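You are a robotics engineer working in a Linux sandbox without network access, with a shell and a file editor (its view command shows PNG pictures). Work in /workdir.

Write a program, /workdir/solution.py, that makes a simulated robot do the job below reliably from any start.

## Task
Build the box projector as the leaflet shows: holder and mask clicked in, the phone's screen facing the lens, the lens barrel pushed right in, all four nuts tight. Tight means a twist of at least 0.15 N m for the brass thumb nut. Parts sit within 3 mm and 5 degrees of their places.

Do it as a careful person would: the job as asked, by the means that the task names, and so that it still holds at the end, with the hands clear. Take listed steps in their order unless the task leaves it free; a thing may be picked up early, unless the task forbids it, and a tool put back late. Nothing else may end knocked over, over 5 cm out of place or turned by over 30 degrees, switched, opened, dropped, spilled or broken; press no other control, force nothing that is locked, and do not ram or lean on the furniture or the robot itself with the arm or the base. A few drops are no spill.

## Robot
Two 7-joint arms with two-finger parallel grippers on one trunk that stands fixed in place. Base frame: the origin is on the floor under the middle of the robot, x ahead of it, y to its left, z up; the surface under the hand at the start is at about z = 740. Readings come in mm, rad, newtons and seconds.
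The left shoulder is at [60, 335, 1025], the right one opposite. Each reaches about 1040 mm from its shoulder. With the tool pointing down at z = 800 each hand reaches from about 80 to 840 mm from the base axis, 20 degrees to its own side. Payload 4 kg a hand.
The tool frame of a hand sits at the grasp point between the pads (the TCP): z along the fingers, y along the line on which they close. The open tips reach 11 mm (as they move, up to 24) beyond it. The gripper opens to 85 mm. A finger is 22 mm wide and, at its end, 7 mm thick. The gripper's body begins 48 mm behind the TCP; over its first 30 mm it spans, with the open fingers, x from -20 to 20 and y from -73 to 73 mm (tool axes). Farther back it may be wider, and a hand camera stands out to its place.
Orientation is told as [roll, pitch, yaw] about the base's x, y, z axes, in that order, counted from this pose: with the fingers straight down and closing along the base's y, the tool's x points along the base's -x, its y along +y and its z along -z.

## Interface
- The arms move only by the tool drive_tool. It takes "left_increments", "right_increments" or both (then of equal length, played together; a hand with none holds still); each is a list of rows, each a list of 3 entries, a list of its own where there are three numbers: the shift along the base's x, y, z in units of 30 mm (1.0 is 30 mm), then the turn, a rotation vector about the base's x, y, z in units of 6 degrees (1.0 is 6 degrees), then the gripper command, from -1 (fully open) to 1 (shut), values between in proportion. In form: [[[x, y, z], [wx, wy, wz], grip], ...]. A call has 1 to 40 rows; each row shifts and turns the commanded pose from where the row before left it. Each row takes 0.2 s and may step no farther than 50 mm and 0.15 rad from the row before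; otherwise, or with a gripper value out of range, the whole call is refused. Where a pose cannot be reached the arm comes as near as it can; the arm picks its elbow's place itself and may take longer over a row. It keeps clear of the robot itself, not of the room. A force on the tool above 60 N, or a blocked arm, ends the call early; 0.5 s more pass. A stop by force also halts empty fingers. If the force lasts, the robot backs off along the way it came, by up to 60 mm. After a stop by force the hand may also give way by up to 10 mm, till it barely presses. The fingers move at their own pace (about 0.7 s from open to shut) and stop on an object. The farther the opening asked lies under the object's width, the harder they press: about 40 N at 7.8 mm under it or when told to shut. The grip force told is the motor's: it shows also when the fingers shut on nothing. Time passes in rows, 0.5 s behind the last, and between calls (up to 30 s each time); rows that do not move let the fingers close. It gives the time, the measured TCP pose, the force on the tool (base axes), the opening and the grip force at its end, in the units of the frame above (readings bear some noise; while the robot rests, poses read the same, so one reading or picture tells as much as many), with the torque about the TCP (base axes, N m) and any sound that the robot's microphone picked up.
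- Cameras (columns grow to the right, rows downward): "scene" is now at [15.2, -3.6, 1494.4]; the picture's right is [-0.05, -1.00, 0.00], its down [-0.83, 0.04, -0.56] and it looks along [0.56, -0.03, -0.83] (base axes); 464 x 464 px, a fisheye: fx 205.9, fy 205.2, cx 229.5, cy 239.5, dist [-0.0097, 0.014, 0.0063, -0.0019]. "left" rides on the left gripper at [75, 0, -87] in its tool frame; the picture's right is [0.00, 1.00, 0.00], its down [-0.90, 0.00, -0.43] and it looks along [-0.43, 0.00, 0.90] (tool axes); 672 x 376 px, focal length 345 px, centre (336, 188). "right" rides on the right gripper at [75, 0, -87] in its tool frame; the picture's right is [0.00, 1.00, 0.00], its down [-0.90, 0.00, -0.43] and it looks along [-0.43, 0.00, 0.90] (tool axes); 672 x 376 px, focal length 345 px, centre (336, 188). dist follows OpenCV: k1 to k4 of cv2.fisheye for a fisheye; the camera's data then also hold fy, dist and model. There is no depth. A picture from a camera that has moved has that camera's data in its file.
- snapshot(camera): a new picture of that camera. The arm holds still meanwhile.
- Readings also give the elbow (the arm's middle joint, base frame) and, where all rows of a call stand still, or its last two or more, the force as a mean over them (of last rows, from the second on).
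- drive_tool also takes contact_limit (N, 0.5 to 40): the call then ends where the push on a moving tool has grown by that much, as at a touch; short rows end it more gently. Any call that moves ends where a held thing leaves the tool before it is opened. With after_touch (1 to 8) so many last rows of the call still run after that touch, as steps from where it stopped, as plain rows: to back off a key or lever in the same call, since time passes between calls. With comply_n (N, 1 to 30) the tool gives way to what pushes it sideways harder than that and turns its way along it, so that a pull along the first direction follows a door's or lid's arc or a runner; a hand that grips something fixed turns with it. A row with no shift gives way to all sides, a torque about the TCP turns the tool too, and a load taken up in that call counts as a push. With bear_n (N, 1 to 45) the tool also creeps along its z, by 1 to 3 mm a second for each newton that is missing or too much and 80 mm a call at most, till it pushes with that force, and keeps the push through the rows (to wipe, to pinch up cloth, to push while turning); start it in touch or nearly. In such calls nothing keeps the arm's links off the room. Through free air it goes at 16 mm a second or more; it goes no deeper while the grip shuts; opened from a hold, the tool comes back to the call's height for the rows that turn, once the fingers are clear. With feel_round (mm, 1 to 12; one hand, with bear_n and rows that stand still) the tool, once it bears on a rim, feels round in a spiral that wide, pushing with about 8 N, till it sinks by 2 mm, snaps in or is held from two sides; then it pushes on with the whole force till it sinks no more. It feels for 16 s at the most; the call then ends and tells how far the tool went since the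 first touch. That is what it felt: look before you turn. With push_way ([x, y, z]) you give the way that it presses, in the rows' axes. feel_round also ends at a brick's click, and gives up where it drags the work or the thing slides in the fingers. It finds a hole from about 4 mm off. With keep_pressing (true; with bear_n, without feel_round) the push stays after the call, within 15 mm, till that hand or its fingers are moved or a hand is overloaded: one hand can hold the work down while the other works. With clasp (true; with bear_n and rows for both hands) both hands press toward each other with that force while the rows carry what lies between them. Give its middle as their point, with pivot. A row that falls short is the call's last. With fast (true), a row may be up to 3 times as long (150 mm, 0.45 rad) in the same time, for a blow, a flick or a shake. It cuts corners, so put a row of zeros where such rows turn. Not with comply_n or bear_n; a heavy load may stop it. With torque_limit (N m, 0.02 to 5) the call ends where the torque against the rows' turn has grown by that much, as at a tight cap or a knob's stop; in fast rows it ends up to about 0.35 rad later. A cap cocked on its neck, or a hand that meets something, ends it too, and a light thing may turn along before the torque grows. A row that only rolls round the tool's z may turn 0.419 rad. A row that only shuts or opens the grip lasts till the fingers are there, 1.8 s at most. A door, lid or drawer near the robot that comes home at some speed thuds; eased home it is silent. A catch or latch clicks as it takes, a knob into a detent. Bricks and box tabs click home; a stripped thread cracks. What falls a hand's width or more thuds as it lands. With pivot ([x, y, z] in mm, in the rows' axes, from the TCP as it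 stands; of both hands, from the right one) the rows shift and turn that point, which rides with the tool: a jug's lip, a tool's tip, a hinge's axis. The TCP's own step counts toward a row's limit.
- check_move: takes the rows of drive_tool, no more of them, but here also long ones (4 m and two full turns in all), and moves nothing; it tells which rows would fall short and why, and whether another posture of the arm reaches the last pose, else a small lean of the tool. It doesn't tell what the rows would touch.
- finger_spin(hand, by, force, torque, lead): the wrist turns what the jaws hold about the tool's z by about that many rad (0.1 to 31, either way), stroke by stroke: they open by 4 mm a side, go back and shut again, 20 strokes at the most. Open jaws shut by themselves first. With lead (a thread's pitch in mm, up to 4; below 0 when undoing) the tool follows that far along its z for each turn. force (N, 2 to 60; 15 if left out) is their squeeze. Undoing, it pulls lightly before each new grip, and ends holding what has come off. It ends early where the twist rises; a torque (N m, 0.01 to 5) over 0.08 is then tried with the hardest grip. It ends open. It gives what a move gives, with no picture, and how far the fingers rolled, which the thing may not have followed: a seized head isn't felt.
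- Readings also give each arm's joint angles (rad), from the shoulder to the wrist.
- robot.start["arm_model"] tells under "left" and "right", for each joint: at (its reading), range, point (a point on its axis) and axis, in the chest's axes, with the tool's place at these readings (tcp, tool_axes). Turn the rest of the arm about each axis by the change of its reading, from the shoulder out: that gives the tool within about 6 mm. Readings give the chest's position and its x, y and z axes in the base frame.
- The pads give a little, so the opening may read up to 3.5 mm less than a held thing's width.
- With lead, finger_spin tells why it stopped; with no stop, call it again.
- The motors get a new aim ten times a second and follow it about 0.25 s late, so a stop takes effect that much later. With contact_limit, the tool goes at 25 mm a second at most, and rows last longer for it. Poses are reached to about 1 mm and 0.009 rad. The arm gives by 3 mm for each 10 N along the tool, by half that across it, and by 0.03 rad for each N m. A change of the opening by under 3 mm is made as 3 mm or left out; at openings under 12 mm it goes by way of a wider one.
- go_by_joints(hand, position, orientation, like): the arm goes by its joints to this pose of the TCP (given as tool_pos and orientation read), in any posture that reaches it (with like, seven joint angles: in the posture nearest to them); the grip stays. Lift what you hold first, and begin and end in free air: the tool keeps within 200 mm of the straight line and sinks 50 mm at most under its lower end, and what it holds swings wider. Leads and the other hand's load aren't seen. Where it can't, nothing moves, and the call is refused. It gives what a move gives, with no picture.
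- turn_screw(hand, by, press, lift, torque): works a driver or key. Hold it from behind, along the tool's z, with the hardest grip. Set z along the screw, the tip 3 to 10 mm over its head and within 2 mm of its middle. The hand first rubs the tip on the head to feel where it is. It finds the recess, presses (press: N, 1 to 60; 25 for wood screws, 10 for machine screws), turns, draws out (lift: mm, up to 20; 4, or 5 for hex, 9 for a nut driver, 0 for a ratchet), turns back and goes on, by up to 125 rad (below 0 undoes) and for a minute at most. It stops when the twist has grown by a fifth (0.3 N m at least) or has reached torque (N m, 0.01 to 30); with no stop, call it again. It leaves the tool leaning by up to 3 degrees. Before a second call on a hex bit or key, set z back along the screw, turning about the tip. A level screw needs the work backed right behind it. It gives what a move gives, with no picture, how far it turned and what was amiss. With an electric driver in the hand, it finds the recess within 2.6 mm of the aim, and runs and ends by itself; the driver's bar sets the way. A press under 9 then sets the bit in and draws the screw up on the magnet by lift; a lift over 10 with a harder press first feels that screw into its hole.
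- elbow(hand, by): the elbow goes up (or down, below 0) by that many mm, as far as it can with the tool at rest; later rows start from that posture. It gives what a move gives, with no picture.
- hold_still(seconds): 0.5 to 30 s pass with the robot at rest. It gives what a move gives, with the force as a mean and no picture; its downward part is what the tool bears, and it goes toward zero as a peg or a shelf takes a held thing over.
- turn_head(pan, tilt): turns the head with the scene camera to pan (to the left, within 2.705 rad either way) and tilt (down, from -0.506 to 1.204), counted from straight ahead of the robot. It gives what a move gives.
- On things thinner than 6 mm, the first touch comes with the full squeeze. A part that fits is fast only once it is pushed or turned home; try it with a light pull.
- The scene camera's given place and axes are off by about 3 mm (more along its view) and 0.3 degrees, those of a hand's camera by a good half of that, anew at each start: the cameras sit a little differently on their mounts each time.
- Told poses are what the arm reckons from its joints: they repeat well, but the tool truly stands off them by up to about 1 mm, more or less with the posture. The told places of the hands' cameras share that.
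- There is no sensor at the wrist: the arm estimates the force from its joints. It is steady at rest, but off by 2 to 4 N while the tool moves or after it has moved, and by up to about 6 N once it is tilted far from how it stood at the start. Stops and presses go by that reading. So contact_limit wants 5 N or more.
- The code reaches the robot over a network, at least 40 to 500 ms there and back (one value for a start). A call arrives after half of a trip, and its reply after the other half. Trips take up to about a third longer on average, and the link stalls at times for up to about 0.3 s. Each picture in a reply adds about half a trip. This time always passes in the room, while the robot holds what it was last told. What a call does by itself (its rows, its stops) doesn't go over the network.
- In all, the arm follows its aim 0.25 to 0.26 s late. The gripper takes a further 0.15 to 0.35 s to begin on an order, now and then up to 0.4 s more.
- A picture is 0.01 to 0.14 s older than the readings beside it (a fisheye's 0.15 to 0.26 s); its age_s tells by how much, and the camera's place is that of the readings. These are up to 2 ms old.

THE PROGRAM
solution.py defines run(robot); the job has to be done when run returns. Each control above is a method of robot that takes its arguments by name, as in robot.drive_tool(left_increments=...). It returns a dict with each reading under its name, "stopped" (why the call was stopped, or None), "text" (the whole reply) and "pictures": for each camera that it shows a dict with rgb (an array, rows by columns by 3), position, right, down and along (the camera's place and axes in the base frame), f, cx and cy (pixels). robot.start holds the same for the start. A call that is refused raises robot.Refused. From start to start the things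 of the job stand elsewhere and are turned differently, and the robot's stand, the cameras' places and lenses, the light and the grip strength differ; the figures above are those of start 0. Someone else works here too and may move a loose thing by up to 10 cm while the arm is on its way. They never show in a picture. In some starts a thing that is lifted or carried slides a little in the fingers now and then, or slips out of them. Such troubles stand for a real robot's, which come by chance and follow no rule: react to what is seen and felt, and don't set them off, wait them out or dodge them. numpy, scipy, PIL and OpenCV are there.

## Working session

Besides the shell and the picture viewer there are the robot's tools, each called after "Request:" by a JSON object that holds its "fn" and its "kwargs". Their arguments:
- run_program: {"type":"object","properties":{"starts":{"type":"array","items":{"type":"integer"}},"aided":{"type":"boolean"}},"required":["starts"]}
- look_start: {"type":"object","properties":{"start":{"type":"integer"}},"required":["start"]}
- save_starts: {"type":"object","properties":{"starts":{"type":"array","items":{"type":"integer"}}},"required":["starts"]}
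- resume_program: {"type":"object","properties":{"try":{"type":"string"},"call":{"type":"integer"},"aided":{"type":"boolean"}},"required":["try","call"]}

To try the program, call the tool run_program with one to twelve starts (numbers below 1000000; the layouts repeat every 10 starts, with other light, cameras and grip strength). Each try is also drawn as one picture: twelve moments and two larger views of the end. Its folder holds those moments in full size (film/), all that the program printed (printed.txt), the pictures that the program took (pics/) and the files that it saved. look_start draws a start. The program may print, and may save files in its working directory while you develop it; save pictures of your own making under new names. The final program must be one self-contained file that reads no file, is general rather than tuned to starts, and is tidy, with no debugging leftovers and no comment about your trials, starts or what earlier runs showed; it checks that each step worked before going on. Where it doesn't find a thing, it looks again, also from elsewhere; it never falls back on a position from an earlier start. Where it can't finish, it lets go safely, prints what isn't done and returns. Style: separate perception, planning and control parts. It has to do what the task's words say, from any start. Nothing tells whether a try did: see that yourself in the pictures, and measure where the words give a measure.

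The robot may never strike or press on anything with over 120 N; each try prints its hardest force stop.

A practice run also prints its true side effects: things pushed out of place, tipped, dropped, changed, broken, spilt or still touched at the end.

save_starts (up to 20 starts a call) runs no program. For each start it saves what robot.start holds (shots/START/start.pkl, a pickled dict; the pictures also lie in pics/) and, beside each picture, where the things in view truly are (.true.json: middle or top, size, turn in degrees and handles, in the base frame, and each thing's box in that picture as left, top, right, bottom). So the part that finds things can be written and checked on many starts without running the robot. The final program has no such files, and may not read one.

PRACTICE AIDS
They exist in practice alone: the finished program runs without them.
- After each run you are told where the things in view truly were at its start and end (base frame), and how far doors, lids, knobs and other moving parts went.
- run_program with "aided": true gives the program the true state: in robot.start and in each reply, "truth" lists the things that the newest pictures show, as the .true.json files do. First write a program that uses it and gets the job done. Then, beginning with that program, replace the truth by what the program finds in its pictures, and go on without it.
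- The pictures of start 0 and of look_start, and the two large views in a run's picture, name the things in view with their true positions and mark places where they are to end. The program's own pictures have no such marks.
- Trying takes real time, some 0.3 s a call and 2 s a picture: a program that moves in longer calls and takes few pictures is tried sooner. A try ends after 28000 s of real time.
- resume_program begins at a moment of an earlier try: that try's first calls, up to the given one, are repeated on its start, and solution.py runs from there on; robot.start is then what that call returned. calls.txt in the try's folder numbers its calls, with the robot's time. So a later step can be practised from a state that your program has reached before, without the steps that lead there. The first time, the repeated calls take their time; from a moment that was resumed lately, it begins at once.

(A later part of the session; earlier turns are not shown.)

```bash
cd /workdir/dev; cat s1_geometry.py s2_kit.py
```

```text
"""Builds the box projector with two arms. Lengths are mm, poses are 4 x 4 matrices."""
import contextlib
import dataclasses
import functools
import itertools
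import math
import re
from dataclasses import dataclass, field

import cv2
import numpy as np
from scipy import ndimage
from scipy.spatial.distance import cdist
from scipy.spatial.transform import Rotation

# ======================================================================================
# Geometry
# ======================================================================================

X, Y, Z = np.eye(3)
TOOL_DOWN = np.diag([-1.0, 1.0, -1.0])


class Trouble(Exception):
    """A step did not work."""


class Gone(Trouble):
    """A part is not where it was, on the table or in the fingers."""


def unit(v):
    return v / np.maximum(np.linalg.norm(v, axis=-1, keepdims=True), 1e-9)


def turn(axis, degrees):
    return Rotation.from_rotvec(np.asarray(axis, float) * math.radians(degrees)).as_matrix()


def pose_of(place=(0, 0, 0), axes=None):
    pose = np.eye(4)
    pose[:3, 3] = place
    if axes is not None:
        pose[:3, :3] = axes
    return pose


def inverse(pose):
    return pose_of(-pose[:3, :3].T @ pose[:3, 3], pose[:3, :3].T)


def apply(pose, points):
    return np.asarray(points, float) @ pose[:3, :3].T + pose[:3, 3]


def shifted(pose, shift):
    return pose_of(pose[:3, 3] + shift, pose[:3, :3])


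def turned(pose, rotation, about=None):
    """The pose turned in the room about a point (its own origin if none is given)."""
    about = pose[:3, 3] if about is None else about
    return pose_of(about + rotation @ (pose[:3, 3] - about), rotation @ pose[:3, :3])


def nudged(pose, change, axes=np.eye(3)):
    """The pose after a shift (mm) and a turn (degrees) that are given along the axes."""
    rotation = Rotation.from_rotvec(axes @ np.radians(change[3:])).as_matrix()
    return pose_of(pose[:3, 3] + axes @ change[:3], rotation @ pose[:3, :3])


def difference(pose, start):
    """The shift (mm) and turn (degrees) that lead from start to pose."""
    rotation = Rotation.from_matrix(pose[:3, :3] @ start[:3, :3].T).as_rotvec()
    return np.r_[pose[:3, 3] - start[:3, 3], np.degrees(rotation)]


def apart(a, b):
    change = difference(a, b)
    return np.linalg.norm(change[:3]), np.linalg.norm(change[3:])


def between(start, end, step=10.0, angle=5.0):
    """Poses along the straight way from start (left out) to end."""
    change = difference(end, start)
    count = max(1, math.ceil(max(np.linalg.norm(change[:3]) / step, np.linalg.norm(change[3:]) / angle)))
    changes = np.arange(1, count + 1)[:, None] / count * change
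    poses = np.tile(start, (count, 1, 1))
    poses[:, :3, 3] += changes[:, :3]
    poses[:, :3, :3] = Rotation.from_rotvec(np.radians(changes[:, 3:])).as_matrix() @ start[:3, :3]
    return list(poses)


def along(poses, step=10.0, angle=5.0):
    """Poses along the straight ways from one pose to the next."""
    return np.array([poses[0], *(p for a, b in zip(poses, poses[1:]) for p in between(a, b, step, angle))])


def tool_axes(yaw, tilt):
    """Fingers down, then tilted about the closing line (camera upward) and turned about z."""
    return turn(Z, yaw) @ turn(Y, tilt) @ TOOL_DOWN


def box(x, y, z):
    """A box from three ranges; a single number stands for a width about zero."""
    return np.array([(-r / 2, r / 2) if np.isscalar(r) else sorted(r) for r in (x, y, z)], float).T


def outline(corners, step=2.5):
    """Points and directions along a closed line."""
    corners = np.asarray(corners, float)
    pieces = []
    for a, b in zip(corners, np.roll(corners, -1, axis=0)):
        count = max(1, round(np.linalg.norm(b - a) / step))
        share = (np.arange(count)[:, None] + 0.5) / count
        pieces.append(np.c_[a + share * (b - a), np.tile(unit(b - a), (count, 1))])
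    return np.vstack(pieces)


def rectangle(x, y, z, step=2.5):
    (x0, y0, _), (x1, y1, _) = box(x, y, 0)
    return outline([(x0, y0, z), (x1, y0, z), (x1, y1, z), (x0, y1, z)], step)


def circle(centre, diameter, axis=2):
    count = int(np.clip(diameter * 1.5, 16, 64))
    angle = np.arange(count) * 2 * np.pi / count
    u, v = np.eye(3)[(axis + 1) % 3], np.eye(3)[(axis + 2) % 3]
    cos, sin = np.cos(angle)[:, None], np.sin(angle)[:, None]
    return np.c_[centre + diameter / 2 * (cos * u + sin * v), cos * v - sin * u]


def sharp_edges(boxes, step=2.5):
    """Points and directions along those edges of the boxes that are edges of their union."""
    boxes = np.array(boxes)
    found = []
    for corners, w in itertools.product(boxes, range(3)):
        u, v = (w + 1) % 3, (w + 2) % 3
        length = corners[1, w] - corners[0, w]
        count = max(1, round(length / step))
        for i, j in itertools.product((0, 1), repeat=2):
            points = np.zeros((count, 3))
            points[:, w] = corners[0, w] + (np.arange(count) + 0.5) * length / count
            points[:, u], points[:, v] = corners[i, u], corners[j, v]
            filled = 0
            for du, dv in itertools.product((-0.05, 0.05), repeat=2):
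                probe = (points + du * np.eye(3)[u] + dv * np.eye(3)[v])[:, None]
                filled += ((probe > boxes[:, 0]) & (probe < boxes[:, 1])).all(2).any(1)
            found.append(np.c_[points, np.tile(np.eye(3)[w], (count, 1))][filled == 1])
    return np.vstack(found)


def faces(boxes, step=7.0):
    """Points and outward normals on the faces of the boxes."""
    found = []
    for corners, w, side in itertools.product(boxes, range(3), (0, 1)):
        counts = np.maximum(np.round((corners[1] - corners[0]) / step), 1).astype(int)
        counts[w] = 1
        shares = (np.indices(counts).reshape(3, -1).T + 0.5) / counts
        shares[:, w] = side
        found.append(np.c_[corners[0] + shares * (corners[1] - corners[0]), np.tile(np.eye(3)[w] * (2 * side - 1), (len(shares), 1))])
    return np.vstack(found)


def disc_boxes(diameter, height):
    """Boxes that fill most of a cylinder about z."""
    return [box(diameter * math.cos(a), diameter * math.sin(a), height) for a in np.radians([15, 35, 55, 75])]


def corners_of(boxes):
    picks = np.array(list(itertools.product((0, 1), repeat=3)))
    return np.asarray(boxes)[:, picks, np.arange(3)].reshape(-1, 3)


def parting(offsets, axes, halves, other_halves):
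    """The gaps of pairs of boxes along the turned boxes' axes and across pairs of edges."""
    own = axes.transpose(0, 2, 1)
    crossed = np.cross(np.eye(3)[None, :, None], own[:, None]).reshape(-1, 9, 3)
    lines = np.concatenate([own, crossed], 1)
    length = np.linalg.norm(lines, axis=2)
    gap = (np.abs(lines @ offsets[..., None]) - np.abs(lines) @ other_halves[..., None]
           - np.abs(lines @ axes) @ halves[..., None])[..., 0]
    return np.where(length > 0.01, gap / np.maximum(length, 0.01), -np.inf).max(1)


class Solid:
    """Boxes in a frame of their own."""

    def __init__(self, boxes, pose):
        self.boxes = np.array(boxes)
        self.pose = pose
        self.back = inverse(pose)
        self.centres = self.boxes.mean(1)
        self.halves = (self.boxes[:, 1] - self.boxes[:, 0]) / 2
        low, high = self.boxes[:, 0].min(0), self.boxes[:, 1].max(0)
        self.middle, self.extent = (low + high) / 2, (high - low) / 2

    def corners(self, pose=np.eye(4)):
        return apply(pose @ self.pose, corners_of(self.boxes))

    def gap(self, other, ways, enough=25.0):
        """The least gap to the other solid while this one is carried through the poses; below 0 in overlap."""
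        local = other.back @ ways @ self.pose
        axes, places = local[:, :3, :3], local[:, :3, 3]
        rough = np.abs(axes @ self.middle + places - other.middle) - np.abs(axes) @ self.extent - other.extent
        near = rough.max(1) < enough
        if not near.any():
            return enough
        axes, places = axes[near], places[near]
        turned_over = axes.transpose(0, 2, 1)
        offsets = (self.centres @ turned_over + places[:, None])[:, :, None] - other.centres
        gaps = (np.abs(offsets) - (self.halves @ np.abs(turned_over))[:, :, None] - other.halves).max(3)
        k, m, n = np.nonzero(gaps < enough)
        if len(k) == 0:
            return enough
        finer = parting(offsets[k, m, n], axes[k], self.halves[m], other.halves[n])
        return min(enough, np.maximum(gaps[k, m, n], finer).min())

    def hides(self, points, eye, slack=0.3):
        """Which of the points cannot be seen from the eye."""
        eye = apply(self.back, eye)
        rays = np.ascontiguousarray((apply(self.back, points) - eye).T)
        rays[np.abs(rays) < 1e-6] = 1e-6
        a = (self.boxes[:, 0] + slack - eye).T[:, :, None] / rays[:, None]
        b = (self.boxes[:, 1] - slack - eye).T[:, :, None] / rays[:, None]
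        enter, leave = np.minimum(a, b).max(0), np.maximum(a, b).min(0)
        return ((enter < leave) & (leave > 0) & (enter < 1)).any(0)


# The gripper, in the tool frame.

CAMERA_AT = np.array([75.0, 0.0, -87.0])
CAMERA_ALONG = np.array([-0.43, 0.0, 0.903])
FULL_OPENING = 85.0


def tip_reach(opening):
    """How far the tips stand beyond the TCP; they swing forward as they shut."""
    return math.sqrt(57.5 ** 2 - (opening / 2 - 5.7) ** 2) - 33.0


@functools.cache
def finger_boxes(opening):
    tip, half = tip_reach(opening), opening / 2
    boxes = []
    for side in (-1, 1):
        for width, inner, outer, rear, front in ((22, 0, 7.5, 39, 0), (27, 1, 14, 48, 26), (27, 3, 22, 54, 33),
                                                 (27, 10, 32, 60, 41)):
            boxes.append(box(width, (side * (half + inner), side * (half + outer)), (tip - rear, tip - front)))
        for share in np.linspace(0, 1, 5):
            y, z = 13.2 + share * (half - 5.7), -77.5 + share * (tip + 33)
            boxes.append(box(39, (side * (y - 7), side * (y + 7)), (z - 7, z + 7)))
    return boxes


def hand_boxes(opening):
    knuckles = max(opening / 2 + 31, 62)
    return finger_boxes(opening) + [
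        box(28, 2 * knuckles, (-92, tip_reach(opening) - 58)), box(44, 90, (-80, -62)),
        box(76, 60, (-150, -80)), box(60, 86, (-150, -80)), box(92, 70, (-340, -150)), box(70, 92, (-340, -150)),
        box((64, 100), 48, (-116, -80)), box((30, 70), 12, (-125, -100)), box((30, 74), 100, (-195, -148))]


# ======================================================================================
# The kit: its parts, and their places in the frame of the base plate
# (origin in the middle of its top, x along the arrow, z up)
# ======================================================================================

class Shape:
    """Boxes for bulk, patches of colour, and edges to look for: point, direction, brighter side (0: either)."""

    def __init__(self, boxes, paint, edges=None, drums=()):
        self.boxes = np.array(boxes)
        self.corners = corners_of(boxes)
        self.paint = paint
        self.edges = edges if edges is not None else lit(sharp_edges(boxes))
        self.drums = drums

    def edges_from(self, eye):
        """The fixed edges and the flanks of the drums (axis, diameter, middle, length) as the eye sees them."""
        edges = [self.edges]
        for axis, diameter, middle, length in self.drums:
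            line = np.eye(3)[axis]
            toward = (eye - middle) * (1 - line)
            cos = diameter / 2 / max(np.linalg.norm(toward), 1e-6)
            steps = np.linspace(-0.4, 0.4, max(5, int(length / 2.5)))[:, None] * length * line
            for side in (-1, 1) if cos < 0.9 else ():
                out = cos * unit(toward) + side * math.sqrt(1 - cos ** 2) * np.cross(line, unit(toward))
                edges.append(np.c_[middle + diameter / 2 * out + steps, np.tile([*line, 0], (len(steps), 1))])
        return np.vstack(edges)


def lit(edges, inside=0):
    return np.c_[edges, np.full(len(edges), inside)]


def around(centre, width):
    return centre - width / 2, centre + width / 2


SIGNS = list(itertools.product((-1, 1), repeat=2))
RODS = [(98.0 * a, 70.0 * b) for a, b in SIGNS]
ROD_TOP, BOARD_TOP, TABLE_TOP = 87.0, -12.0, -21.0
ARROW = [(40, -4), (62, -4), (62, -11), (78, 0), (62, 11), (62, 4), (40, 4)]
BOARD = box(900, (-100, 200), (TABLE_TOP, BOARD_TOP))
HALF_TURNS = [np.eye(3), turn(X, 180), turn(Y, 180), turn(Z, 180)]
END_FOR_END = [np.eye(3), turn(Z, 180)]


def base_shape():
    holes = [rectangle(around(x, 20.8), around(y, 20.8), 0) for x, y in RODS]
    holes += [rectangle(around(-62, 12), around(y, 12), 0, 2) for y in (-36, 36)]
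    holes += [rectangle(around(12, 5.3), 56, 0), outline([(x, y, 0) for x, y in ARROW])]
    rods = [box(around(x, 6), around(y, 6), (0, ROD_TOP)) for x, y in RODS]
    edges = np.vstack([lit(rectangle(228, 172, 0, 4), 1), lit(np.vstack(holes), -1)])
    return Shape([box(228, 172, (BOARD_TOP, 0)), *rods], {"red": faces([box((42, 70), 6, (-1, 0))])}, edges)


def holder_shape():
    boxes = [box(26, 96, (-7.5, -1.5))]
    for side in (-1, 1):
        boxes += [box((side * 7.1, side * 13), 96, (-1.5, 15.5)), box(11.6, around(36 * side, 11.6), (-15.5, -7.5))]
    return Shape(boxes, {"teal": faces(boxes)})


def mask_shape():
    boxes = [box(5, 120, (-32, -18)), box(5, 120, (28, 40)), box(5, 55.6, (-40, -32))]
    boxes += [box(5, (side * 41, side * 60), (-18, 28)) for side in (-1, 1)]
    return Shape(boxes, {"grey": faces(boxes)})


def post_shape():
    corners = [box((a * 3.8, a * 10), (b * 3.8, b * 10), 80) for a, b in SIGNS]
    edges = sharp_edges([*corners, box(11, 11, 80)], 2.0)
    flared = (np.abs(edges[:, 2]) < 39) & (np.abs(edges[:, :2]).min(1) < 9)
    bore = [rectangle(6.8, 6.8, z, 2.0) for z in (-40, 40)]
    return Shape([box(20, 20, 80)], {"brown": faces([box(20, 20, 80)])}, lit(np.vstack([edges[~flared], *bore])))


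def rounded(length, height, radius, x):
    """The outline of a plate across x with round corners."""
    arc = [(math.cos(a), math.sin(a)) for a in np.radians([0, 45, 90])]
    return outline([(x, a * (length / 2 - radius * (1 - c)), b * (height / 2 - radius * (1 - s)))
                    for a, b in ((1, 1), (-1, 1), (-1, -1), (1, -1)) for c, s in arc[::a * b]], 3.0)


def plate_faces(width, length, height):
    patches = faces([box(width, length - 8, height - 8)])
    return patches[patches[:, 3] != 0]


def plate_shape(width, length, height, radius, paint, boxes=(), edges=()):
    cuts = [(0, 2 * radius), (0.6 * radius, 0.6 * radius), (2 * radius, 0)]
    return Shape([box(width, length - dy, height - dz) for dy, dz in cuts] + list(boxes), paint,
                 np.vstack([*(lit(rounded(length, height, radius, x)) for x in around(0, width)), *edges]),
                 [(0, 2 * radius, (0, a * (length / 2 - radius), b * (height / 2 - radius)), width) for a, b in SIGNS])


def panel_shape(length, colour, boxes=(), edges=()):
    return plate_shape(4, length, 76, 3, {colour: plate_faces(4, length, 76)}, boxes, edges)


def lens_panel_shape():
    rims = [lit(circle((x, 0, 0), 61, 0)) for x in (-7, 7)]
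    return panel_shape(128, "red", [b[:, ::-1] for b in disc_boxes(61, 14)], rims)


def phone_shape():
    sides = plate_faces(8, 124, 58)
    paint = {"dark": sides[sides[:, 3] > 0], "pale": sides[sides[:, 3] < 0]}
    return plate_shape(8, 124, 58, 7, paint, edges=[lit(rounded(119.6, 53.6, 5, 4), -1)])


def barrel_shape():
    boxes = [b[:, ::-1] for b in disc_boxes(50, (-24, 10)) + disc_boxes(57, (10, 24))]
    rims = [circle((-24, 0, 0), 50, 0), circle((10, 0, 0), 57, 0), circle((24, 0, 0), 57, 0)]
    return Shape(boxes, {"grey": faces(boxes)}, lit(np.vstack(rims)), [(0, 50, (-7, 0, 0), 34), (0, 57, (17, 0, 0), 14)])


def lid_shape():
    rim = rectangle(224, 168, -8, 4)
    rim = rim[(np.abs(rim[:, 0]) < 106) | (np.abs(rim[:, 1]) < 78)]
    holes = [circle((x, y, -8), 7.5) for x, y in RODS]
    handle = box(60, 18, (-8, 12))
    return Shape([box(224, 168, (-12, -8)), handle], {"red": faces([handle])},
                 np.vstack([lit(rim, 1), lit(np.vstack(holes), -1), lit(sharp_edges([handle], 3.0))]))


def nut_shape():
    rims = [circle((0, 0, z), diameter) for z, diameter in ((7, 24.3), (-3.4, 24.3), (7, 6.0), (-7, 6.0))]
    boxes = disc_boxes(24.6, (-4, 7)) + disc_boxes(16, 14)
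    return Shape(boxes, {"brass": faces(boxes)}, lit(np.vstack(rims)), [(2, 24.6, (0, 0, 1.5), 11)])


@dataclass
class Grip:
    """The jaws close along an axis of the part, on a point; the tips reach one of the bites beyond it."""
    axis: int
    width: float
    point: tuple
    bites: tuple
    cost: float = 0.0


@dataclass(eq=False)
class Kind:
    """A sort of part. rests: how it may be set down between two grasps, the most useful way first."""
    name: str
    shape: Shape
    symmetries: list
    grips: list
    count: int = 1
    racks: list = field(default_factory=list)
    rests: list = field(default_factory=list)

    def racked(self, pose):
        return any(apart(pose, rack)[0] < 6 and abs(pose[:3, 0] @ rack[:3, 0]) > 0.995 for rack in self.racks)


def plate_grips(width, height, bite, offsets):
    return [Grip(0, width, (0, side * y, height), (bite,), (y / 25) ** 2) for y in offsets for side in (-1, 1)[:1 + (y > 0)]]


def in_rack(x, y, z, yaw=-90):
    return pose_of((x, y, z), turn(Z, yaw))


def spins(axis, step, flips=(np.eye(3),)):
    return [turn(axis, angle) @ flip for flip in flips for angle in range(0, 360, step)]


BASE = base_shape()
HOLDER = Kind("holder", holder_shape(), END_FOR_END,
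              plate_grips(26, 8, 7, (0, 14, 28)) + [Grip(2, 23, (0, y, 4), (8, 5), 1) for y in (0, -12, 12)],
              rests=[np.eye(3), turn(X, 90)])
PHONE = Kind("phone", phone_shape(), [np.eye(3)], plate_grips(8, 18, 9, (0, 15, 30, 45)), racks=[in_rack(105, 155, 17)])
MASK = Kind("mask", mask_shape(), END_FOR_END, plate_grips(5, 34, 9, (0, 15)), racks=[in_rack(365, -68, 29)])
POST = Kind("post", post_shape(), spins(Z, 90, HALF_TURNS[:2]),
            [Grip(0, 20, (0, 0, z), bites, cost) for z, bites, cost in ((27, (10,), 0), (20, (7, 5), 0.5), (5, (7, 5), 1))],
            4, rests=[np.eye(3)])
BLUE = Kind("blue panel", panel_shape(184, "blue"), HALF_TURNS, plate_grips(4, 27, 10, (0, 20, 40)), 2,
            [in_rack(335, 132, 26), in_rack(335, 176, 26)])
RED = Kind("plain red panel", panel_shape(128, "red"), HALF_TURNS, plate_grips(4, 27, 10, (0, 15)), racks=[in_rack(365, 86, 26)])
LENS = Kind("lens panel", lens_panel_shape(), END_FOR_END, plate_grips(14, 27, 10, (0,)), racks=[in_rack(365, 15, 26)])
BARREL = Kind("lens barrel", barrel_shape(), spins(X, 30), [Grip(1, 57, (25, 0, 0), (7,))], racks=[in_rack(225, -49, 21)])
LID = Kind("lid", lid_shape(), END_FOR_END, [Grip(1, 18, (0, 0, 5), (7,))], rests=[np.eye(3)])
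NUT = Kind("nut", nut_shape(), spins(Z, 15), [Grip(1, 24.5, (0, 0, 1), (4.5,)), Grip(1, 24.5, (0, 0, 1), (1,), 2)],
           4, rests=[np.eye(3)])
KINDS = [LID, HOLDER, PHONE, MASK, BLUE, LENS, RED, BARREL, NUT, POST]


@dataclass(eq=False)
class Seat:
    """A place for a part. It goes in against `way` over the last `depth` mm, and is pushed home with `force`.
    The last `snap` mm end in a click, the last `thread` mm are screwed, a `pocket` has to be felt for.
    tilt: how far the tool may lean meanwhile."""
    kind: Kind
    pose: np.ndarray
    depth: float = 0.0
    force: float = 0.0
    way: np.ndarray = field(default_factory=Z.copy)
    tilt: float = 80.0
    snap: float = 0.0
    thread: float = 0.0
    pocket: bool = False

    def height_of(self, pose):
        """How far a part is from home along the way in; infinite if it is off that way."""
        offset = (pose - self.pose)[:3, 3]
        return offset @ self.way if np.linalg.norm(np.cross(offset, self.way)) < 6 and offset @ self.way > -5 else np.inf


def leaflet_steps():
    """The seats, in the leaflet's order."""
    corners = [(98, 70), (-98, 70), (98, -70), (-98, -70)]
    return [Seat(HOLDER, pose_of((-62, 0, 7.3)), 8, 24, tilt=31, snap=7),
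            Seat(PHONE, pose_of((-62, 0, 35.5)), 17, 10),
            Seat(MASK, pose_of((12, 0, 32)), 8, 24, tilt=31, snap=1),
            *(Seat(POST, pose_of((x, y, 37)), 90, 10, tilt=31, pocket=True) for x, y in corners),
            *(Seat(BLUE, pose_of((0, y, 38), turn(Z, 90)), 77, 10) for y in (70, -70)),
            Seat(LENS, pose_of((98, 0, 38)), 77, 10),
            Seat(RED, pose_of((-98, 0, 38)), 77, 10),
            Seat(BARREL, pose_of((95, 0, 38)), 34, 7, X),
            Seat(LID, pose_of((0, 0, 89)), 10, 10, tilt=31),
            *(Seat(NUT, pose_of((x, y, 88)), 6, 6, tilt=1, thread=5) for x, y in corners)]


def freeing_step(kind, pose):
    """The first move that takes a part away from where it is."""
    for seat in leaflet_steps():
        if seat.kind is kind and seat.height_of(pose) < seat.depth:
            return (seat.depth + 14 - seat.height_of(pose)) * seat.way
    return 24 * Z


def fixtures():
    """The table, the parts board with its racks, and the leaflet."""
    racks = [box((-123, -27), around(150, 26), (BOARD_TOP, -3.5)), box(around(365, 100), around(-68, 22), (BOARD_TOP, -3.5)),
             box(around(105, 136), around(155, 25), (BOARD_TOP, 7)), box(around(225, 44), around(-47, 42), (BOARD_TOP, 2))]
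    racks += [box(around(-244 - 56 * k, 32), around(-60, 32), (BOARD_TOP, -4)) for k in range(4)]
    for x, y, half in ((335, 132, 87), (335, 176, 87), (365, 86, 59), (365, 15, 59)):
        racks += [box(around(x + side * half, 21), around(y, 21), (BOARD_TOP, 4)) for side in (-1, 1)]
    racks += [box((a * 90, a * 122), (b * 62, b * 94), (BOARD_TOP, -4)) for a, b in SIGNS]
    table = [box(3000, 3000, (TABLE_TOP - 100, TABLE_TOP)), BOARD]
    leaflet = Solid([box(424, (0, 30), (-8, 298))], pose_of((-8, 217, -11), turn(X, -29.5)))
    return [*(Solid(boxes, np.eye(4)) for boxes in (table, racks)), leaflet]


def floor_at(points):
    """The height of the table, the board or the base plate under the points."""
    def over(corners):
        return ((points[..., :2] > corners[0, :2]) & (points[..., :2] < corners[1, :2])).all(-1)

    return np.where(over(BASE.boxes[0]), 0.0, np.where(over(BOARD), BOARD_TOP, TABLE_TOP))
```

```bash
cd /workdir/dev; cat s3_perception.py
```

```text
# ======================================================================================
# Perception
# ======================================================================================

USUAL_WOOD = np.array([200.0, 172.0, 142.0])

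# Tests on the logarithms of red over green, blue over green and brightness, each against the base plate's wood.
COLOURS = {
    "teal": lambda red, blue, light: (red < -0.35) & (blue < 0.45),
    "blue": lambda red, blue, light: blue > 0.55,
    "red": lambda red, blue, light: (red > 0.35) & (blue > -0.15),
    "brass": lambda red, blue, light: blue < -0.25,
    "brown": lambda red, blue, light: (red > np.where(light < -1.1, -0.03, 0.05)) & (red < 0.35) & (blue > -0.2),
    "grey": lambda red, blue, light: (np.abs(red + 0.15) < 0.12) & (blue < 0.5),
    "pale": lambda red, blue, light: (np.abs(red + 0.15) < 0.12) & (light > -1.1),
    "dark": lambda red, blue, light: (red < 0) & (light < -1.1),
}


class View:
    """A picture of a hand's camera. tool: where the hand was; mount: where the camera sits on it."""

    def __init__(self, picture, tool, mount, opening, wood=USUAL_WOOD):
        self.rgb = np.asarray(picture["rgb"], np.uint8)
        self.focal = picture["f"]
        self.centre = np.array([picture["cx"], picture["cy"]]) - 0.5
        self.size = np.array(self.rgb.shape[1::-1])
        self.tool, self.mount, self.opening, self.wood = tool, mount, opening, wood
        self.blocked = []
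        self.smooth = cv2.GaussianBlur(np.sqrt(self.rgb.astype(np.float32) * 255 + 400), (0, 0), 0.7)

    @property
    def camera(self):
        return self.tool @ self.mount

    @property
    def eye(self):
        return self.camera[:3, 3]

    def colours(self):
        logs = np.log((cv2.GaussianBlur(self.rgb.astype(np.float32), (0, 0), 0.8) + 3) / (self.wood + 3))
        tones = logs[..., 0] - logs[..., 1], logs[..., 2] - logs[..., 1], logs.mean(2)
        return {name: test(*tones) for name, test in COLOURS.items()}

    def edge_maps(self):
        """For twelve directions: how clearly an edge runs across that direction, at each pixel."""
        slopes = [cv2.Sobel(self.smooth, cv2.CV_32F, *order, scale=1 / 8) for order in ((1, 0), (0, 1))]
        xx, xy, yy = ((slopes[i] * slopes[j]).sum(2) for i, j in ((0, 0), (0, 1), (1, 1)))
        maps = []
        for angle in np.arange(12) * np.pi / 12:
            cos, sin = math.cos(angle), math.sin(angle)
            across = np.maximum(xx * cos ** 2 + 2 * xy * cos * sin + yy * sin ** 2, 0)
            clear = np.sqrt(across) - 1.5 * np.sqrt(np.maximum(xx + yy - across, 0))
            maps.append(cv2.dilate(np.clip(28 * clear - 28, 0, 255).astype(np.uint8), np.ones((3, 3), np.uint8)))
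        return np.array([cv2.GaussianBlur(m, (0, 0), 0.8) for m in maps])

    def project(self, points, camera=None):
        local = apply(inverse(self.camera if camera is None else camera), points)
        return self.centre + self.focal * local[..., :2] / np.maximum(local[..., 2:], 1.0)

    def rays(self, pixels):
        flat = (np.asarray(pixels, float) - self.centre) / self.focal
        return np.concatenate([flat, np.ones_like(flat[..., :1])], -1) @ self.camera[:3, :3].T

    def on_level(self, pixels, height):
        rays = self.rays(pixels)
        return self.eye + rays * (height - self.eye[2]) / np.minimum(rays[..., 2:], -0.05)

    def inside(self, pixels, border=4):
        return ((pixels > border) & (pixels < self.size - 1 - border)).all(-1)

    def shows(self, points, screens=()):
        seen = self.inside(self.project(points))
        for solid in (Solid(finger_boxes(round(self.opening)), self.tool), *self.blocked, *screens):
            if seen.any():
                seen[seen] = ~solid.hides(points[seen], self.eye, -1.0)
        return seen

    def at(self, image, points):
        pixels = np.clip(np.round(self.project(points)).astype(int), 0, self.size - 1)
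        return image[pixels[..., 1], pixels[..., 0]]

    def sample(self, image, pixels):
        pixels = pixels.astype(np.float32)
        return cv2.remap(image, pixels[..., 0], pixels[..., 1], cv2.INTER_CUBIC, borderMode=cv2.BORDER_REPLICATE)


def camera_axes(picture):
    return Rotation.from_matrix(np.column_stack([picture["right"], picture["down"], picture["along"]])).as_matrix()


def visible_edges(shape, pose, view, screens=()):
    """The shape's edge points in the view: in its own frame, in the picture, and their normals there."""
    edges = shape.edges_from(apply(inverse(pose), view.eye))
    points = apply(pose, edges[:, :3])
    seen = view.shows(points, screens)
    seen[seen] = ~Solid(shape.boxes, pose).hides(points[seen], view.eye)
    edges, points = edges[seen], points[seen]
    pixels = view.project(points)
    along = view.project(points + edges[:, 3:6] @ pose[:3, :3].T) - pixels
    return edges, pixels, unit(along)[:, ::-1] * (1, -1)


def find_edges(view, pixels, normals, polarity, span):
    """How far along its normal the best edge lies from each pixel, and how strong it is."""
    steps = np.arange(-span - 1, span + 1.01, 0.5)
    line = pixels[:, None] + steps[:, None] * normals[:, None]
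    beside = normals[:, None, ::-1] * (1, -1)
    profile = sum(view.sample(view.smooth, line + k * beside) for k in (-1, 0, 1)) / 3
    slope = profile[:, 2:] - profile[:, :-2]
    steps = steps[1:-1]
    strength = np.linalg.norm(slope, axis=2)
    peak = (strength[:, 1:-1] >= strength[:, :-2]) & (strength[:, 1:-1] > strength[:, 2:])
    peak &= slope[:, 1:-1].sum(2) * polarity[:, None] >= 0
    merit = peak * np.sqrt(strength[:, 1:-1]) * np.exp(-0.5 * (steps[1:-1] / span) ** 2)
    best = merit.argmax(1) + 1
    rows = np.arange(len(pixels))
    left, top, right = (strength[rows, best + k] for k in (-1, 0, 1))
    fine = np.clip((left - right) / np.minimum(2 * (left - 2 * top + right), -1e-6), -0.5, 0.5)
    return steps[best] + 0.5 * fine, top * (merit.max(1) > 0)


@dataclass
class Match:
    """Edge points of a model and the lines in a picture that they should lie on."""
    view: View
    points: np.ndarray
    targets: np.ndarray
    normals: np.ndarray
    weights: np.ndarray

    def errors(self, pose, camera=None):
        return ((self.view.project(apply(pose, self.points), camera) - self.targets) * self.normals).sum(1)


def match_edges(shape, pose, view, span, screens=()):
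    edges, pixels, normals = visible_edges(shape, pose, view, screens)
    if len(edges) == 0:
        return Match(view, edges[:, :3], pixels, normals, np.zeros(0))
    offset, strength = find_edges(view, pixels, normals, edges[:, 6], span)
    weights = np.clip((strength - 3.0) / 8.0, 0, 1)
    return Match(view, edges[:, :3], pixels + offset[:, None] * normals, normals, weights)


def solve(errors, weights, spread, start, scale, worth_at_most=60):
    """Robust least squares with a zero-mean prior. Returns the values and their covariance."""
    values = start.copy()
    base = errors(values)
    jacobian = np.column_stack([(errors(values + 0.01 * e) - base) / 0.01 for e in np.eye(len(values))])
    prior = np.diag(1 / np.asarray(spread, float) ** 2)
    worth = weights / (0.3 ** 2 * max(1.0, weights.sum() / worth_at_most))
    for _ in range(5):
        now = base + jacobian @ (values - start)
        weighted = jacobian.T * (worth / (1 + (now / scale) ** 2) ** 2)
        normal = weighted @ jacobian + prior
        values = values - np.linalg.solve(normal, weighted @ now + prior @ values)
    return values, np.linalg.inv(normal)


@dataclass
class Fit:
    pose: np.ndarray
    quality: float
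    count: int
    doubt: np.ndarray


def refine(shape, pose, views, spread, screens=(), axes=np.eye(3), spans=(5, 4, 3, 2, 2), start=None):
    """Fits the shape's edges to the pictures. spread: how far it may shift and turn along the axes."""
    change = np.zeros(6)
    if start is not None:
        change = (difference(start, pose).reshape(2, 3) @ axes).ravel()
    for span in spans:
        matches = [match_edges(shape, nudged(pose, change, axes), view, span, screens) for view in views]
        weights = np.concatenate([m.weights for m in matches])
        if weights.sum() < 6:
            return Fit(pose, 0.0, len(weights), np.asarray(spread, float))

        def errors(values):
            moved = nudged(pose, values, axes)
            return np.concatenate([m.errors(moved) for m in matches])

        change, covariance = solve(errors, weights, spread, change, 0.5 * span)
    quality = float(np.mean(weights * (np.abs(errors(change)) < 0.9)))
    return Fit(nudged(pose, change, axes), quality, len(weights), np.sqrt(np.diag(covariance)))


def calibrate(views):
    """From views of the base plate: the camera's true mount, and the plate's pose in the views' frame."""
    fits = [refine(BASE, np.eye(4), [view], (6, 6, 6, 0.3, 0.3, 1), spans=(9, 6, 4, 3, 2, 2)) for view in views]
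    matches = [match_edges(BASE, fit.pose, view, 2) for fit, view in zip(fits, views) if fit.quality > 0.5]
    if len(matches) < 3:
        raise Trouble("the base plate is not seen well enough")
    mount = views[0].mount

    def errors(values):
        camera, plate = mount @ nudged(np.eye(4), values[:6]), nudged(np.eye(4), values[6:12])
        return np.concatenate([m.errors(shifted(plate, shift), m.view.tool @ camera)
                               for m, shift in zip(matches, values[12:].reshape(-1, 3))])

    spread = np.r_[1.5, 1.5, 2, 0.2, 0.2, 0.2, 9, 9, 9, 0.03, 0.03, 2, np.full(3 * len(matches), 0.35)]
    weights = np.concatenate([m.weights for m in matches])
    values = np.zeros(len(spread))
    for scale in (20, 3, 1):
        values, _ = solve(errors, weights, spread, values, scale, 400)
    return mount @ nudged(np.eye(4), values[:6]), nudged(np.eye(4), values[6:12])


def search(shape, poses, views, ways, reach, screens=(), step=1.0, count=3):
    """Slides each pose along two ways, and returns those that fit the edges best, the best first."""
    steps = [np.arange(-(r // step), r // step + 1) * step for r in np.broadcast_to(reach, 2)]
    scores = np.zeros((len(poses), *map(len, steps)), np.float32)
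    sketch = np.vstack([apply(pose, shape.edges[::12, :3]) for pose in poses[::1 + len(poses) // 8]])
    views = [view for view in views if view.shows(sketch).any()]
    nearby = [[solid for solid in screens if solid.hides(sketch, view.eye, -3.0).any()] for view in views]
    for score, pose in zip(scores, poses):
        total = 10
        for view, solids in zip(views, nearby):
            edges, pixels, normals = visible_edges(shape, pose, view, solids)
            thin = slice(None, None, 1 + len(edges) // 250)
            points, pixels, normals = apply(pose, edges[thin, :3]), pixels[thin], normals[thin]
            moves = [((view.project(points + way) - pixels)[:, None] * s[:, None]).astype(np.float32) for way, s in zip(ways, steps)]
            places = (pixels.astype(np.float32) + 0.5)[:, None, None] + moves[0][:, :, None] + moves[1][:, None]
            places = np.clip(places.astype(int), 0, view.size - 1)
            bins = np.round(np.arctan2(normals[:, 1], normals[:, 0]) * 12 / np.pi).astype(int) % 12
            score += view.edge_maps[bins[:, None, None], places[..., 1], places[..., 0]].sum(0)
            total += len(points)
        score /= 255 * total
    peaks = np.argwhere(scores == ndimage.maximum_filter(scores, (3, 5, 5)))
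    peaks = peaks[np.argsort(-scores[tuple(peaks.T)])[:count]]
    return [shifted(poses[k], steps[0][i] * ways[0] + steps[1][j] * ways[1]) for k, i, j in peaks]


def locate(shape, pose, views, spread, screens=(), axes=np.eye(3), reach=12.0, swing=(0,)):
    """Finds a shape near its pose: first shifted along the first two axes and swung about the third, then finely."""
    poses = [turned(pose, turn(axes[:, 2], angle)) for angle in swing]
    starts = [pose, *search(shape, poses, views, axes.T[:2], reach, screens)]
    fits = [refine(shape, start, views, spread, screens, axes, (3, 3, 2, 2)) for start in starts]
    return max(fits, key=lambda fit: fit.quality - 0.002 * sum(apart(fit.pose, pose)))


def colour_share(shape, pose, views, screens=()):
    """How much of the shape's painted surface that is in view has the right colour."""
    right = total = 0.0
    for view, (colour, patches) in itertools.product(views, shape.paint.items()):
        points = apply(pose, patches[:, :3])
        facing = (patches[:, 3:] @ pose[:3, :3].T * unit(view.eye - points)).sum(1)
        points, facing = points[facing > 0.1], facing[facing > 0.1]
        facing = facing * (view.shows(points, screens) & ~Solid(shape.boxes, pose).hides(points, view.eye))
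        right += facing @ view.at(view.colours[colour], points)
        total += facing.sum()
    return (right + 1) / (total + 2)


def wood_colour(views):
    """The colour of the bare base plate."""
    points = faces([box((-45, 0), 110, (-1, 0))])[:, :3]
    return np.median(np.vstack([view.at(view.rgb, points[view.shows(points)]) for view in views]), axis=0)


def find_base(view, height):
    """The pose of the base plate, whose top is at about that height, or None. It is known by its red arrow."""
    _, _, stats, centres = cv2.connectedComponentsWithStats(view.colours["red"].astype(np.uint8))
    best = Fit(None, 0.45, 0, None)
    for pixels, centre in zip(stats[1:, cv2.CC_STAT_AREA], centres[1:]):
        arrow = view.on_level(centre, height)
        if 150 < pixels * (np.linalg.norm(arrow - view.eye) / view.focal) ** 2 < 800:
            poses = [pose_of(arrow, turn(Z, yaw)) @ pose_of((-60, 0, 0)) for yaw in range(0, 360, 2)]
            for start in search(BASE, poses, [view], (X, Y), 6, step=1.5):
                fit = refine(BASE, start, [view], (8, 8, 8, 0.3, 0.3, 2), spans=(7, 5, 3, 2, 2))
                if fit.quality > best.quality and fit.count > 150:
                    best = fit
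    return best.pose


@functools.cache
def ways_to_lie(kind):
    """The stable attitudes of a part, each with the turn about the vertical after which it looks the same."""
    ways = []
    for axes in (np.eye(3), turn(X, 180), turn(X, 90), turn(X, -90), turn(Y, 90), turn(Y, -90)):
        size = np.ptp(kind.shape.corners @ axes.T, axis=0)
        known = any(np.allclose(symmetry @ axes[2], other[2]) for symmetry in kind.symmetries for other, _ in ways)
        if not known and size[2] < 4.5 * size[:2].min():
            same = [angle for angle in (15, 30, 90, 180) if any(np.allclose(turn(Z, angle) @ axes, axes @ s) for s in kind.symmetries)]
            ways.append((axes, min(same, default=360)))
    return ways


def likely_spots(kind, views, screens, lift, area, reach):
    """Places, this high over the table, the board or the base plate, at which the pictures show the part's colour."""
    grid = np.mgrid[area[0, 0]:area[1, 0]:6, area[0, 1]:area[1, 1]:6, 0:1].reshape(3, -1).T
    grid[:, 2] = floor_at(grid) + lift
    masks = [functools.reduce(np.logical_or, (view.colours[colour] for colour in kind.shape.paint)) for view in views]
    shares = np.array([view.at(cv2.blur(mask.astype(np.float32), (9, 9)), grid) * view.inside(view.project(grid))
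                       for view, mask in zip(views, masks)])
    grid, shares = grid[shares.max(0) > 0.4], shares[:, shares.max(0) > 0.4]
    shown = np.array([view.shows(grid, screens) for view in views])
    score = (shown * shares).sum(0) / (shown.sum(0) + 0.3)
    spots = []
    while score.max(initial=0) > 0.4:
        spots.append(grid[score.argmax()])
        score[(np.abs(grid - spots[-1]) <= (reach, reach, 1)).all(1)] = 0
    return spots


def judged(kind, fit, views, screens):
    """The fit with its quality lowered where the colours are wrong or little of the part is seen."""
    share = colour_share(kind.shape, fit.pose, views, screens)
    return dataclasses.replace(fit, quality=fit.quality * min(share / 0.7, 1) * min(fit.count / 50, 1))


def settle(kind, pose, views, screens, loose=False):
    """Fits a part that lies near the pose. It is taken to keep its height and lean unless the pictures speak against it."""
    if kind.racked(pose):
        return judged(kind, refine(kind.shape, pose, views, (2, 0.1, 0.1, 0.05, 0.7, 0.7), screens, pose[:3, :3]), views, screens)
    fits = [refine(kind.shape, pose, views, spread, screens, spans=(4, 3, 2, 2))
            for spread in ((3, 3, 0.5, 0.3, 0.3, 5), (3, 3, 3, 6, 6, 5))]
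    if loose:
        leaned = [turned(fits[0].pose, turn(turn(Z, side) @ X, lean)) for lean in (15, 30) for side in range(0, 360, 45)]
        fits += [refine(kind.shape, start, views, (3, 3, 3, 6, 6, 5), screens) for start in leaned]
    fits = [judged(kind, fit, views, screens) for fit in fits]
    return max(fits, key=lambda fit: fit.quality + 0.08 * (fit is fits[0]))


def yaw_step(kind, axes):
    """The turn about the vertical that moves the part's outline by a few millimetres."""
    return min(math.degrees(3.5 / np.linalg.norm((kind.shape.corners @ axes.T)[:, :2], axis=1).max()), 15)


def find_again(kind, pose, views, screens):
    """The best fit of a part that may lie a little off its known pose."""
    fits = [settle(kind, pose, views, screens)]
    if fits[0].quality < 0.75 and not kind.racked(pose):
        poses = [turned(pose, turn(Z, k * yaw_step(kind, pose[:3, :3]))) for k in range(-3, 4)]
        fits += [settle(kind, start, views, screens) for start in search(kind.shape, poses, views, (X, Y), 12, screens)]
        fits.append(settle(kind, max(fits, key=lambda fit: fit.quality).pose, views, screens, loose=True))
    return max(fits, key=lambda fit: fit.quality)


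def find_seated(kind, pose, views, screens):
    """The fit of a part that should sit at the pose. It is taken to do so unless the pictures speak against it."""
    fits = [refine(kind.shape, pose, views, np.full(6, 0.4), screens, spans=(3, 2, 2)),
            locate(kind.shape, pose, views, np.full(6, 2.0), screens, reach=6)]
    return max(fits, key=lambda fit: fit.quality + 0.12 * (fit is fits[0]))


def between_pads(hold, planned):
    """The hold without those changes from the planned one that flat pads do not allow."""
    slip = difference(inverse(hold) @ planned, np.eye(4))
    return planned @ inverse(nudged(np.eye(4), slip * (1, 0, 1, 0, 1, 0)))


def find_in_hand(kind, pose, tool, views, screens):
    """The fit of a held part, which may have slid and swung between the pads."""
    axes, fits = tool[:3, [2, 0, 1]], []
    step = min(math.degrees(3.0 / np.linalg.norm(kind.shape.corners, axis=1).max()), 8)
    for reach, swing in ((8, 4), (24, 40)):
        angles = np.arange(-math.ceil(swing / step), math.ceil(swing / step) + 1) * step
        fits.append(locate(kind.shape, pose, views, (3, 3, 0.6, 0.3, 0.3, 3), screens, axes, reach, angles))
        if fits[-1].quality > 0.66:
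            break
    return max(fits, key=lambda fit: fit.quality + 0.05 * (fit is fits[0]))


def detect(kind, wanted, views, screens, area):
    """The poses of up to so many parts of a kind that lie in the area."""
    shape = kind.shape
    fits, found = [], []

    def accept(least):
        for fit in sorted(fits, key=lambda fit: -fit.quality):
            solid = Solid(shape.boxes, fit.pose)
            if fit.quality > least and len(found) < wanted and all(solid.gap(other, np.eye(4)[None]) > -3 for other in found):
                if fit.quality < 0.72:
                    fit = settle(kind, fit.pose, views, [*screens, *found], loose=True)
                    solid = Solid(shape.boxes, fit.pose)
                note("detected", kind.name, fit.pose[:3, 3], fit.pose[2, :3], "q %.2f" % fit.quality, fit.count)  #DEV
                found.append(solid)

    for lean, (rest, period) in itertools.product((0, 20, 45), ways_to_lie(kind)):
        for side in range(0, period, 90) if lean else (0,):
            axes = turn(turn(Z, side) @ X, lean) @ rest
            yaws = np.arange(0, 360 if lean else period, yaw_step(kind, axes))
            lift = -(shape.corners @ axes.T)[:, 2].min()
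            for spot in likely_spots(kind, views, [*screens, *found], lift, area, 18) if len(found) < wanted else ():
                poses = [pose_of(spot, turn(Z, yaw) @ axes) for yaw in yaws]
                starts = search(shape, poses, views, (X, Y), 18, [*screens, *found], 1.5, 2)
                fits += [settle(kind, start, views, [*screens, *found]) for start in starts]
            accept(0.58)
    accept(0.45)
    return [solid.pose for solid in found]
```

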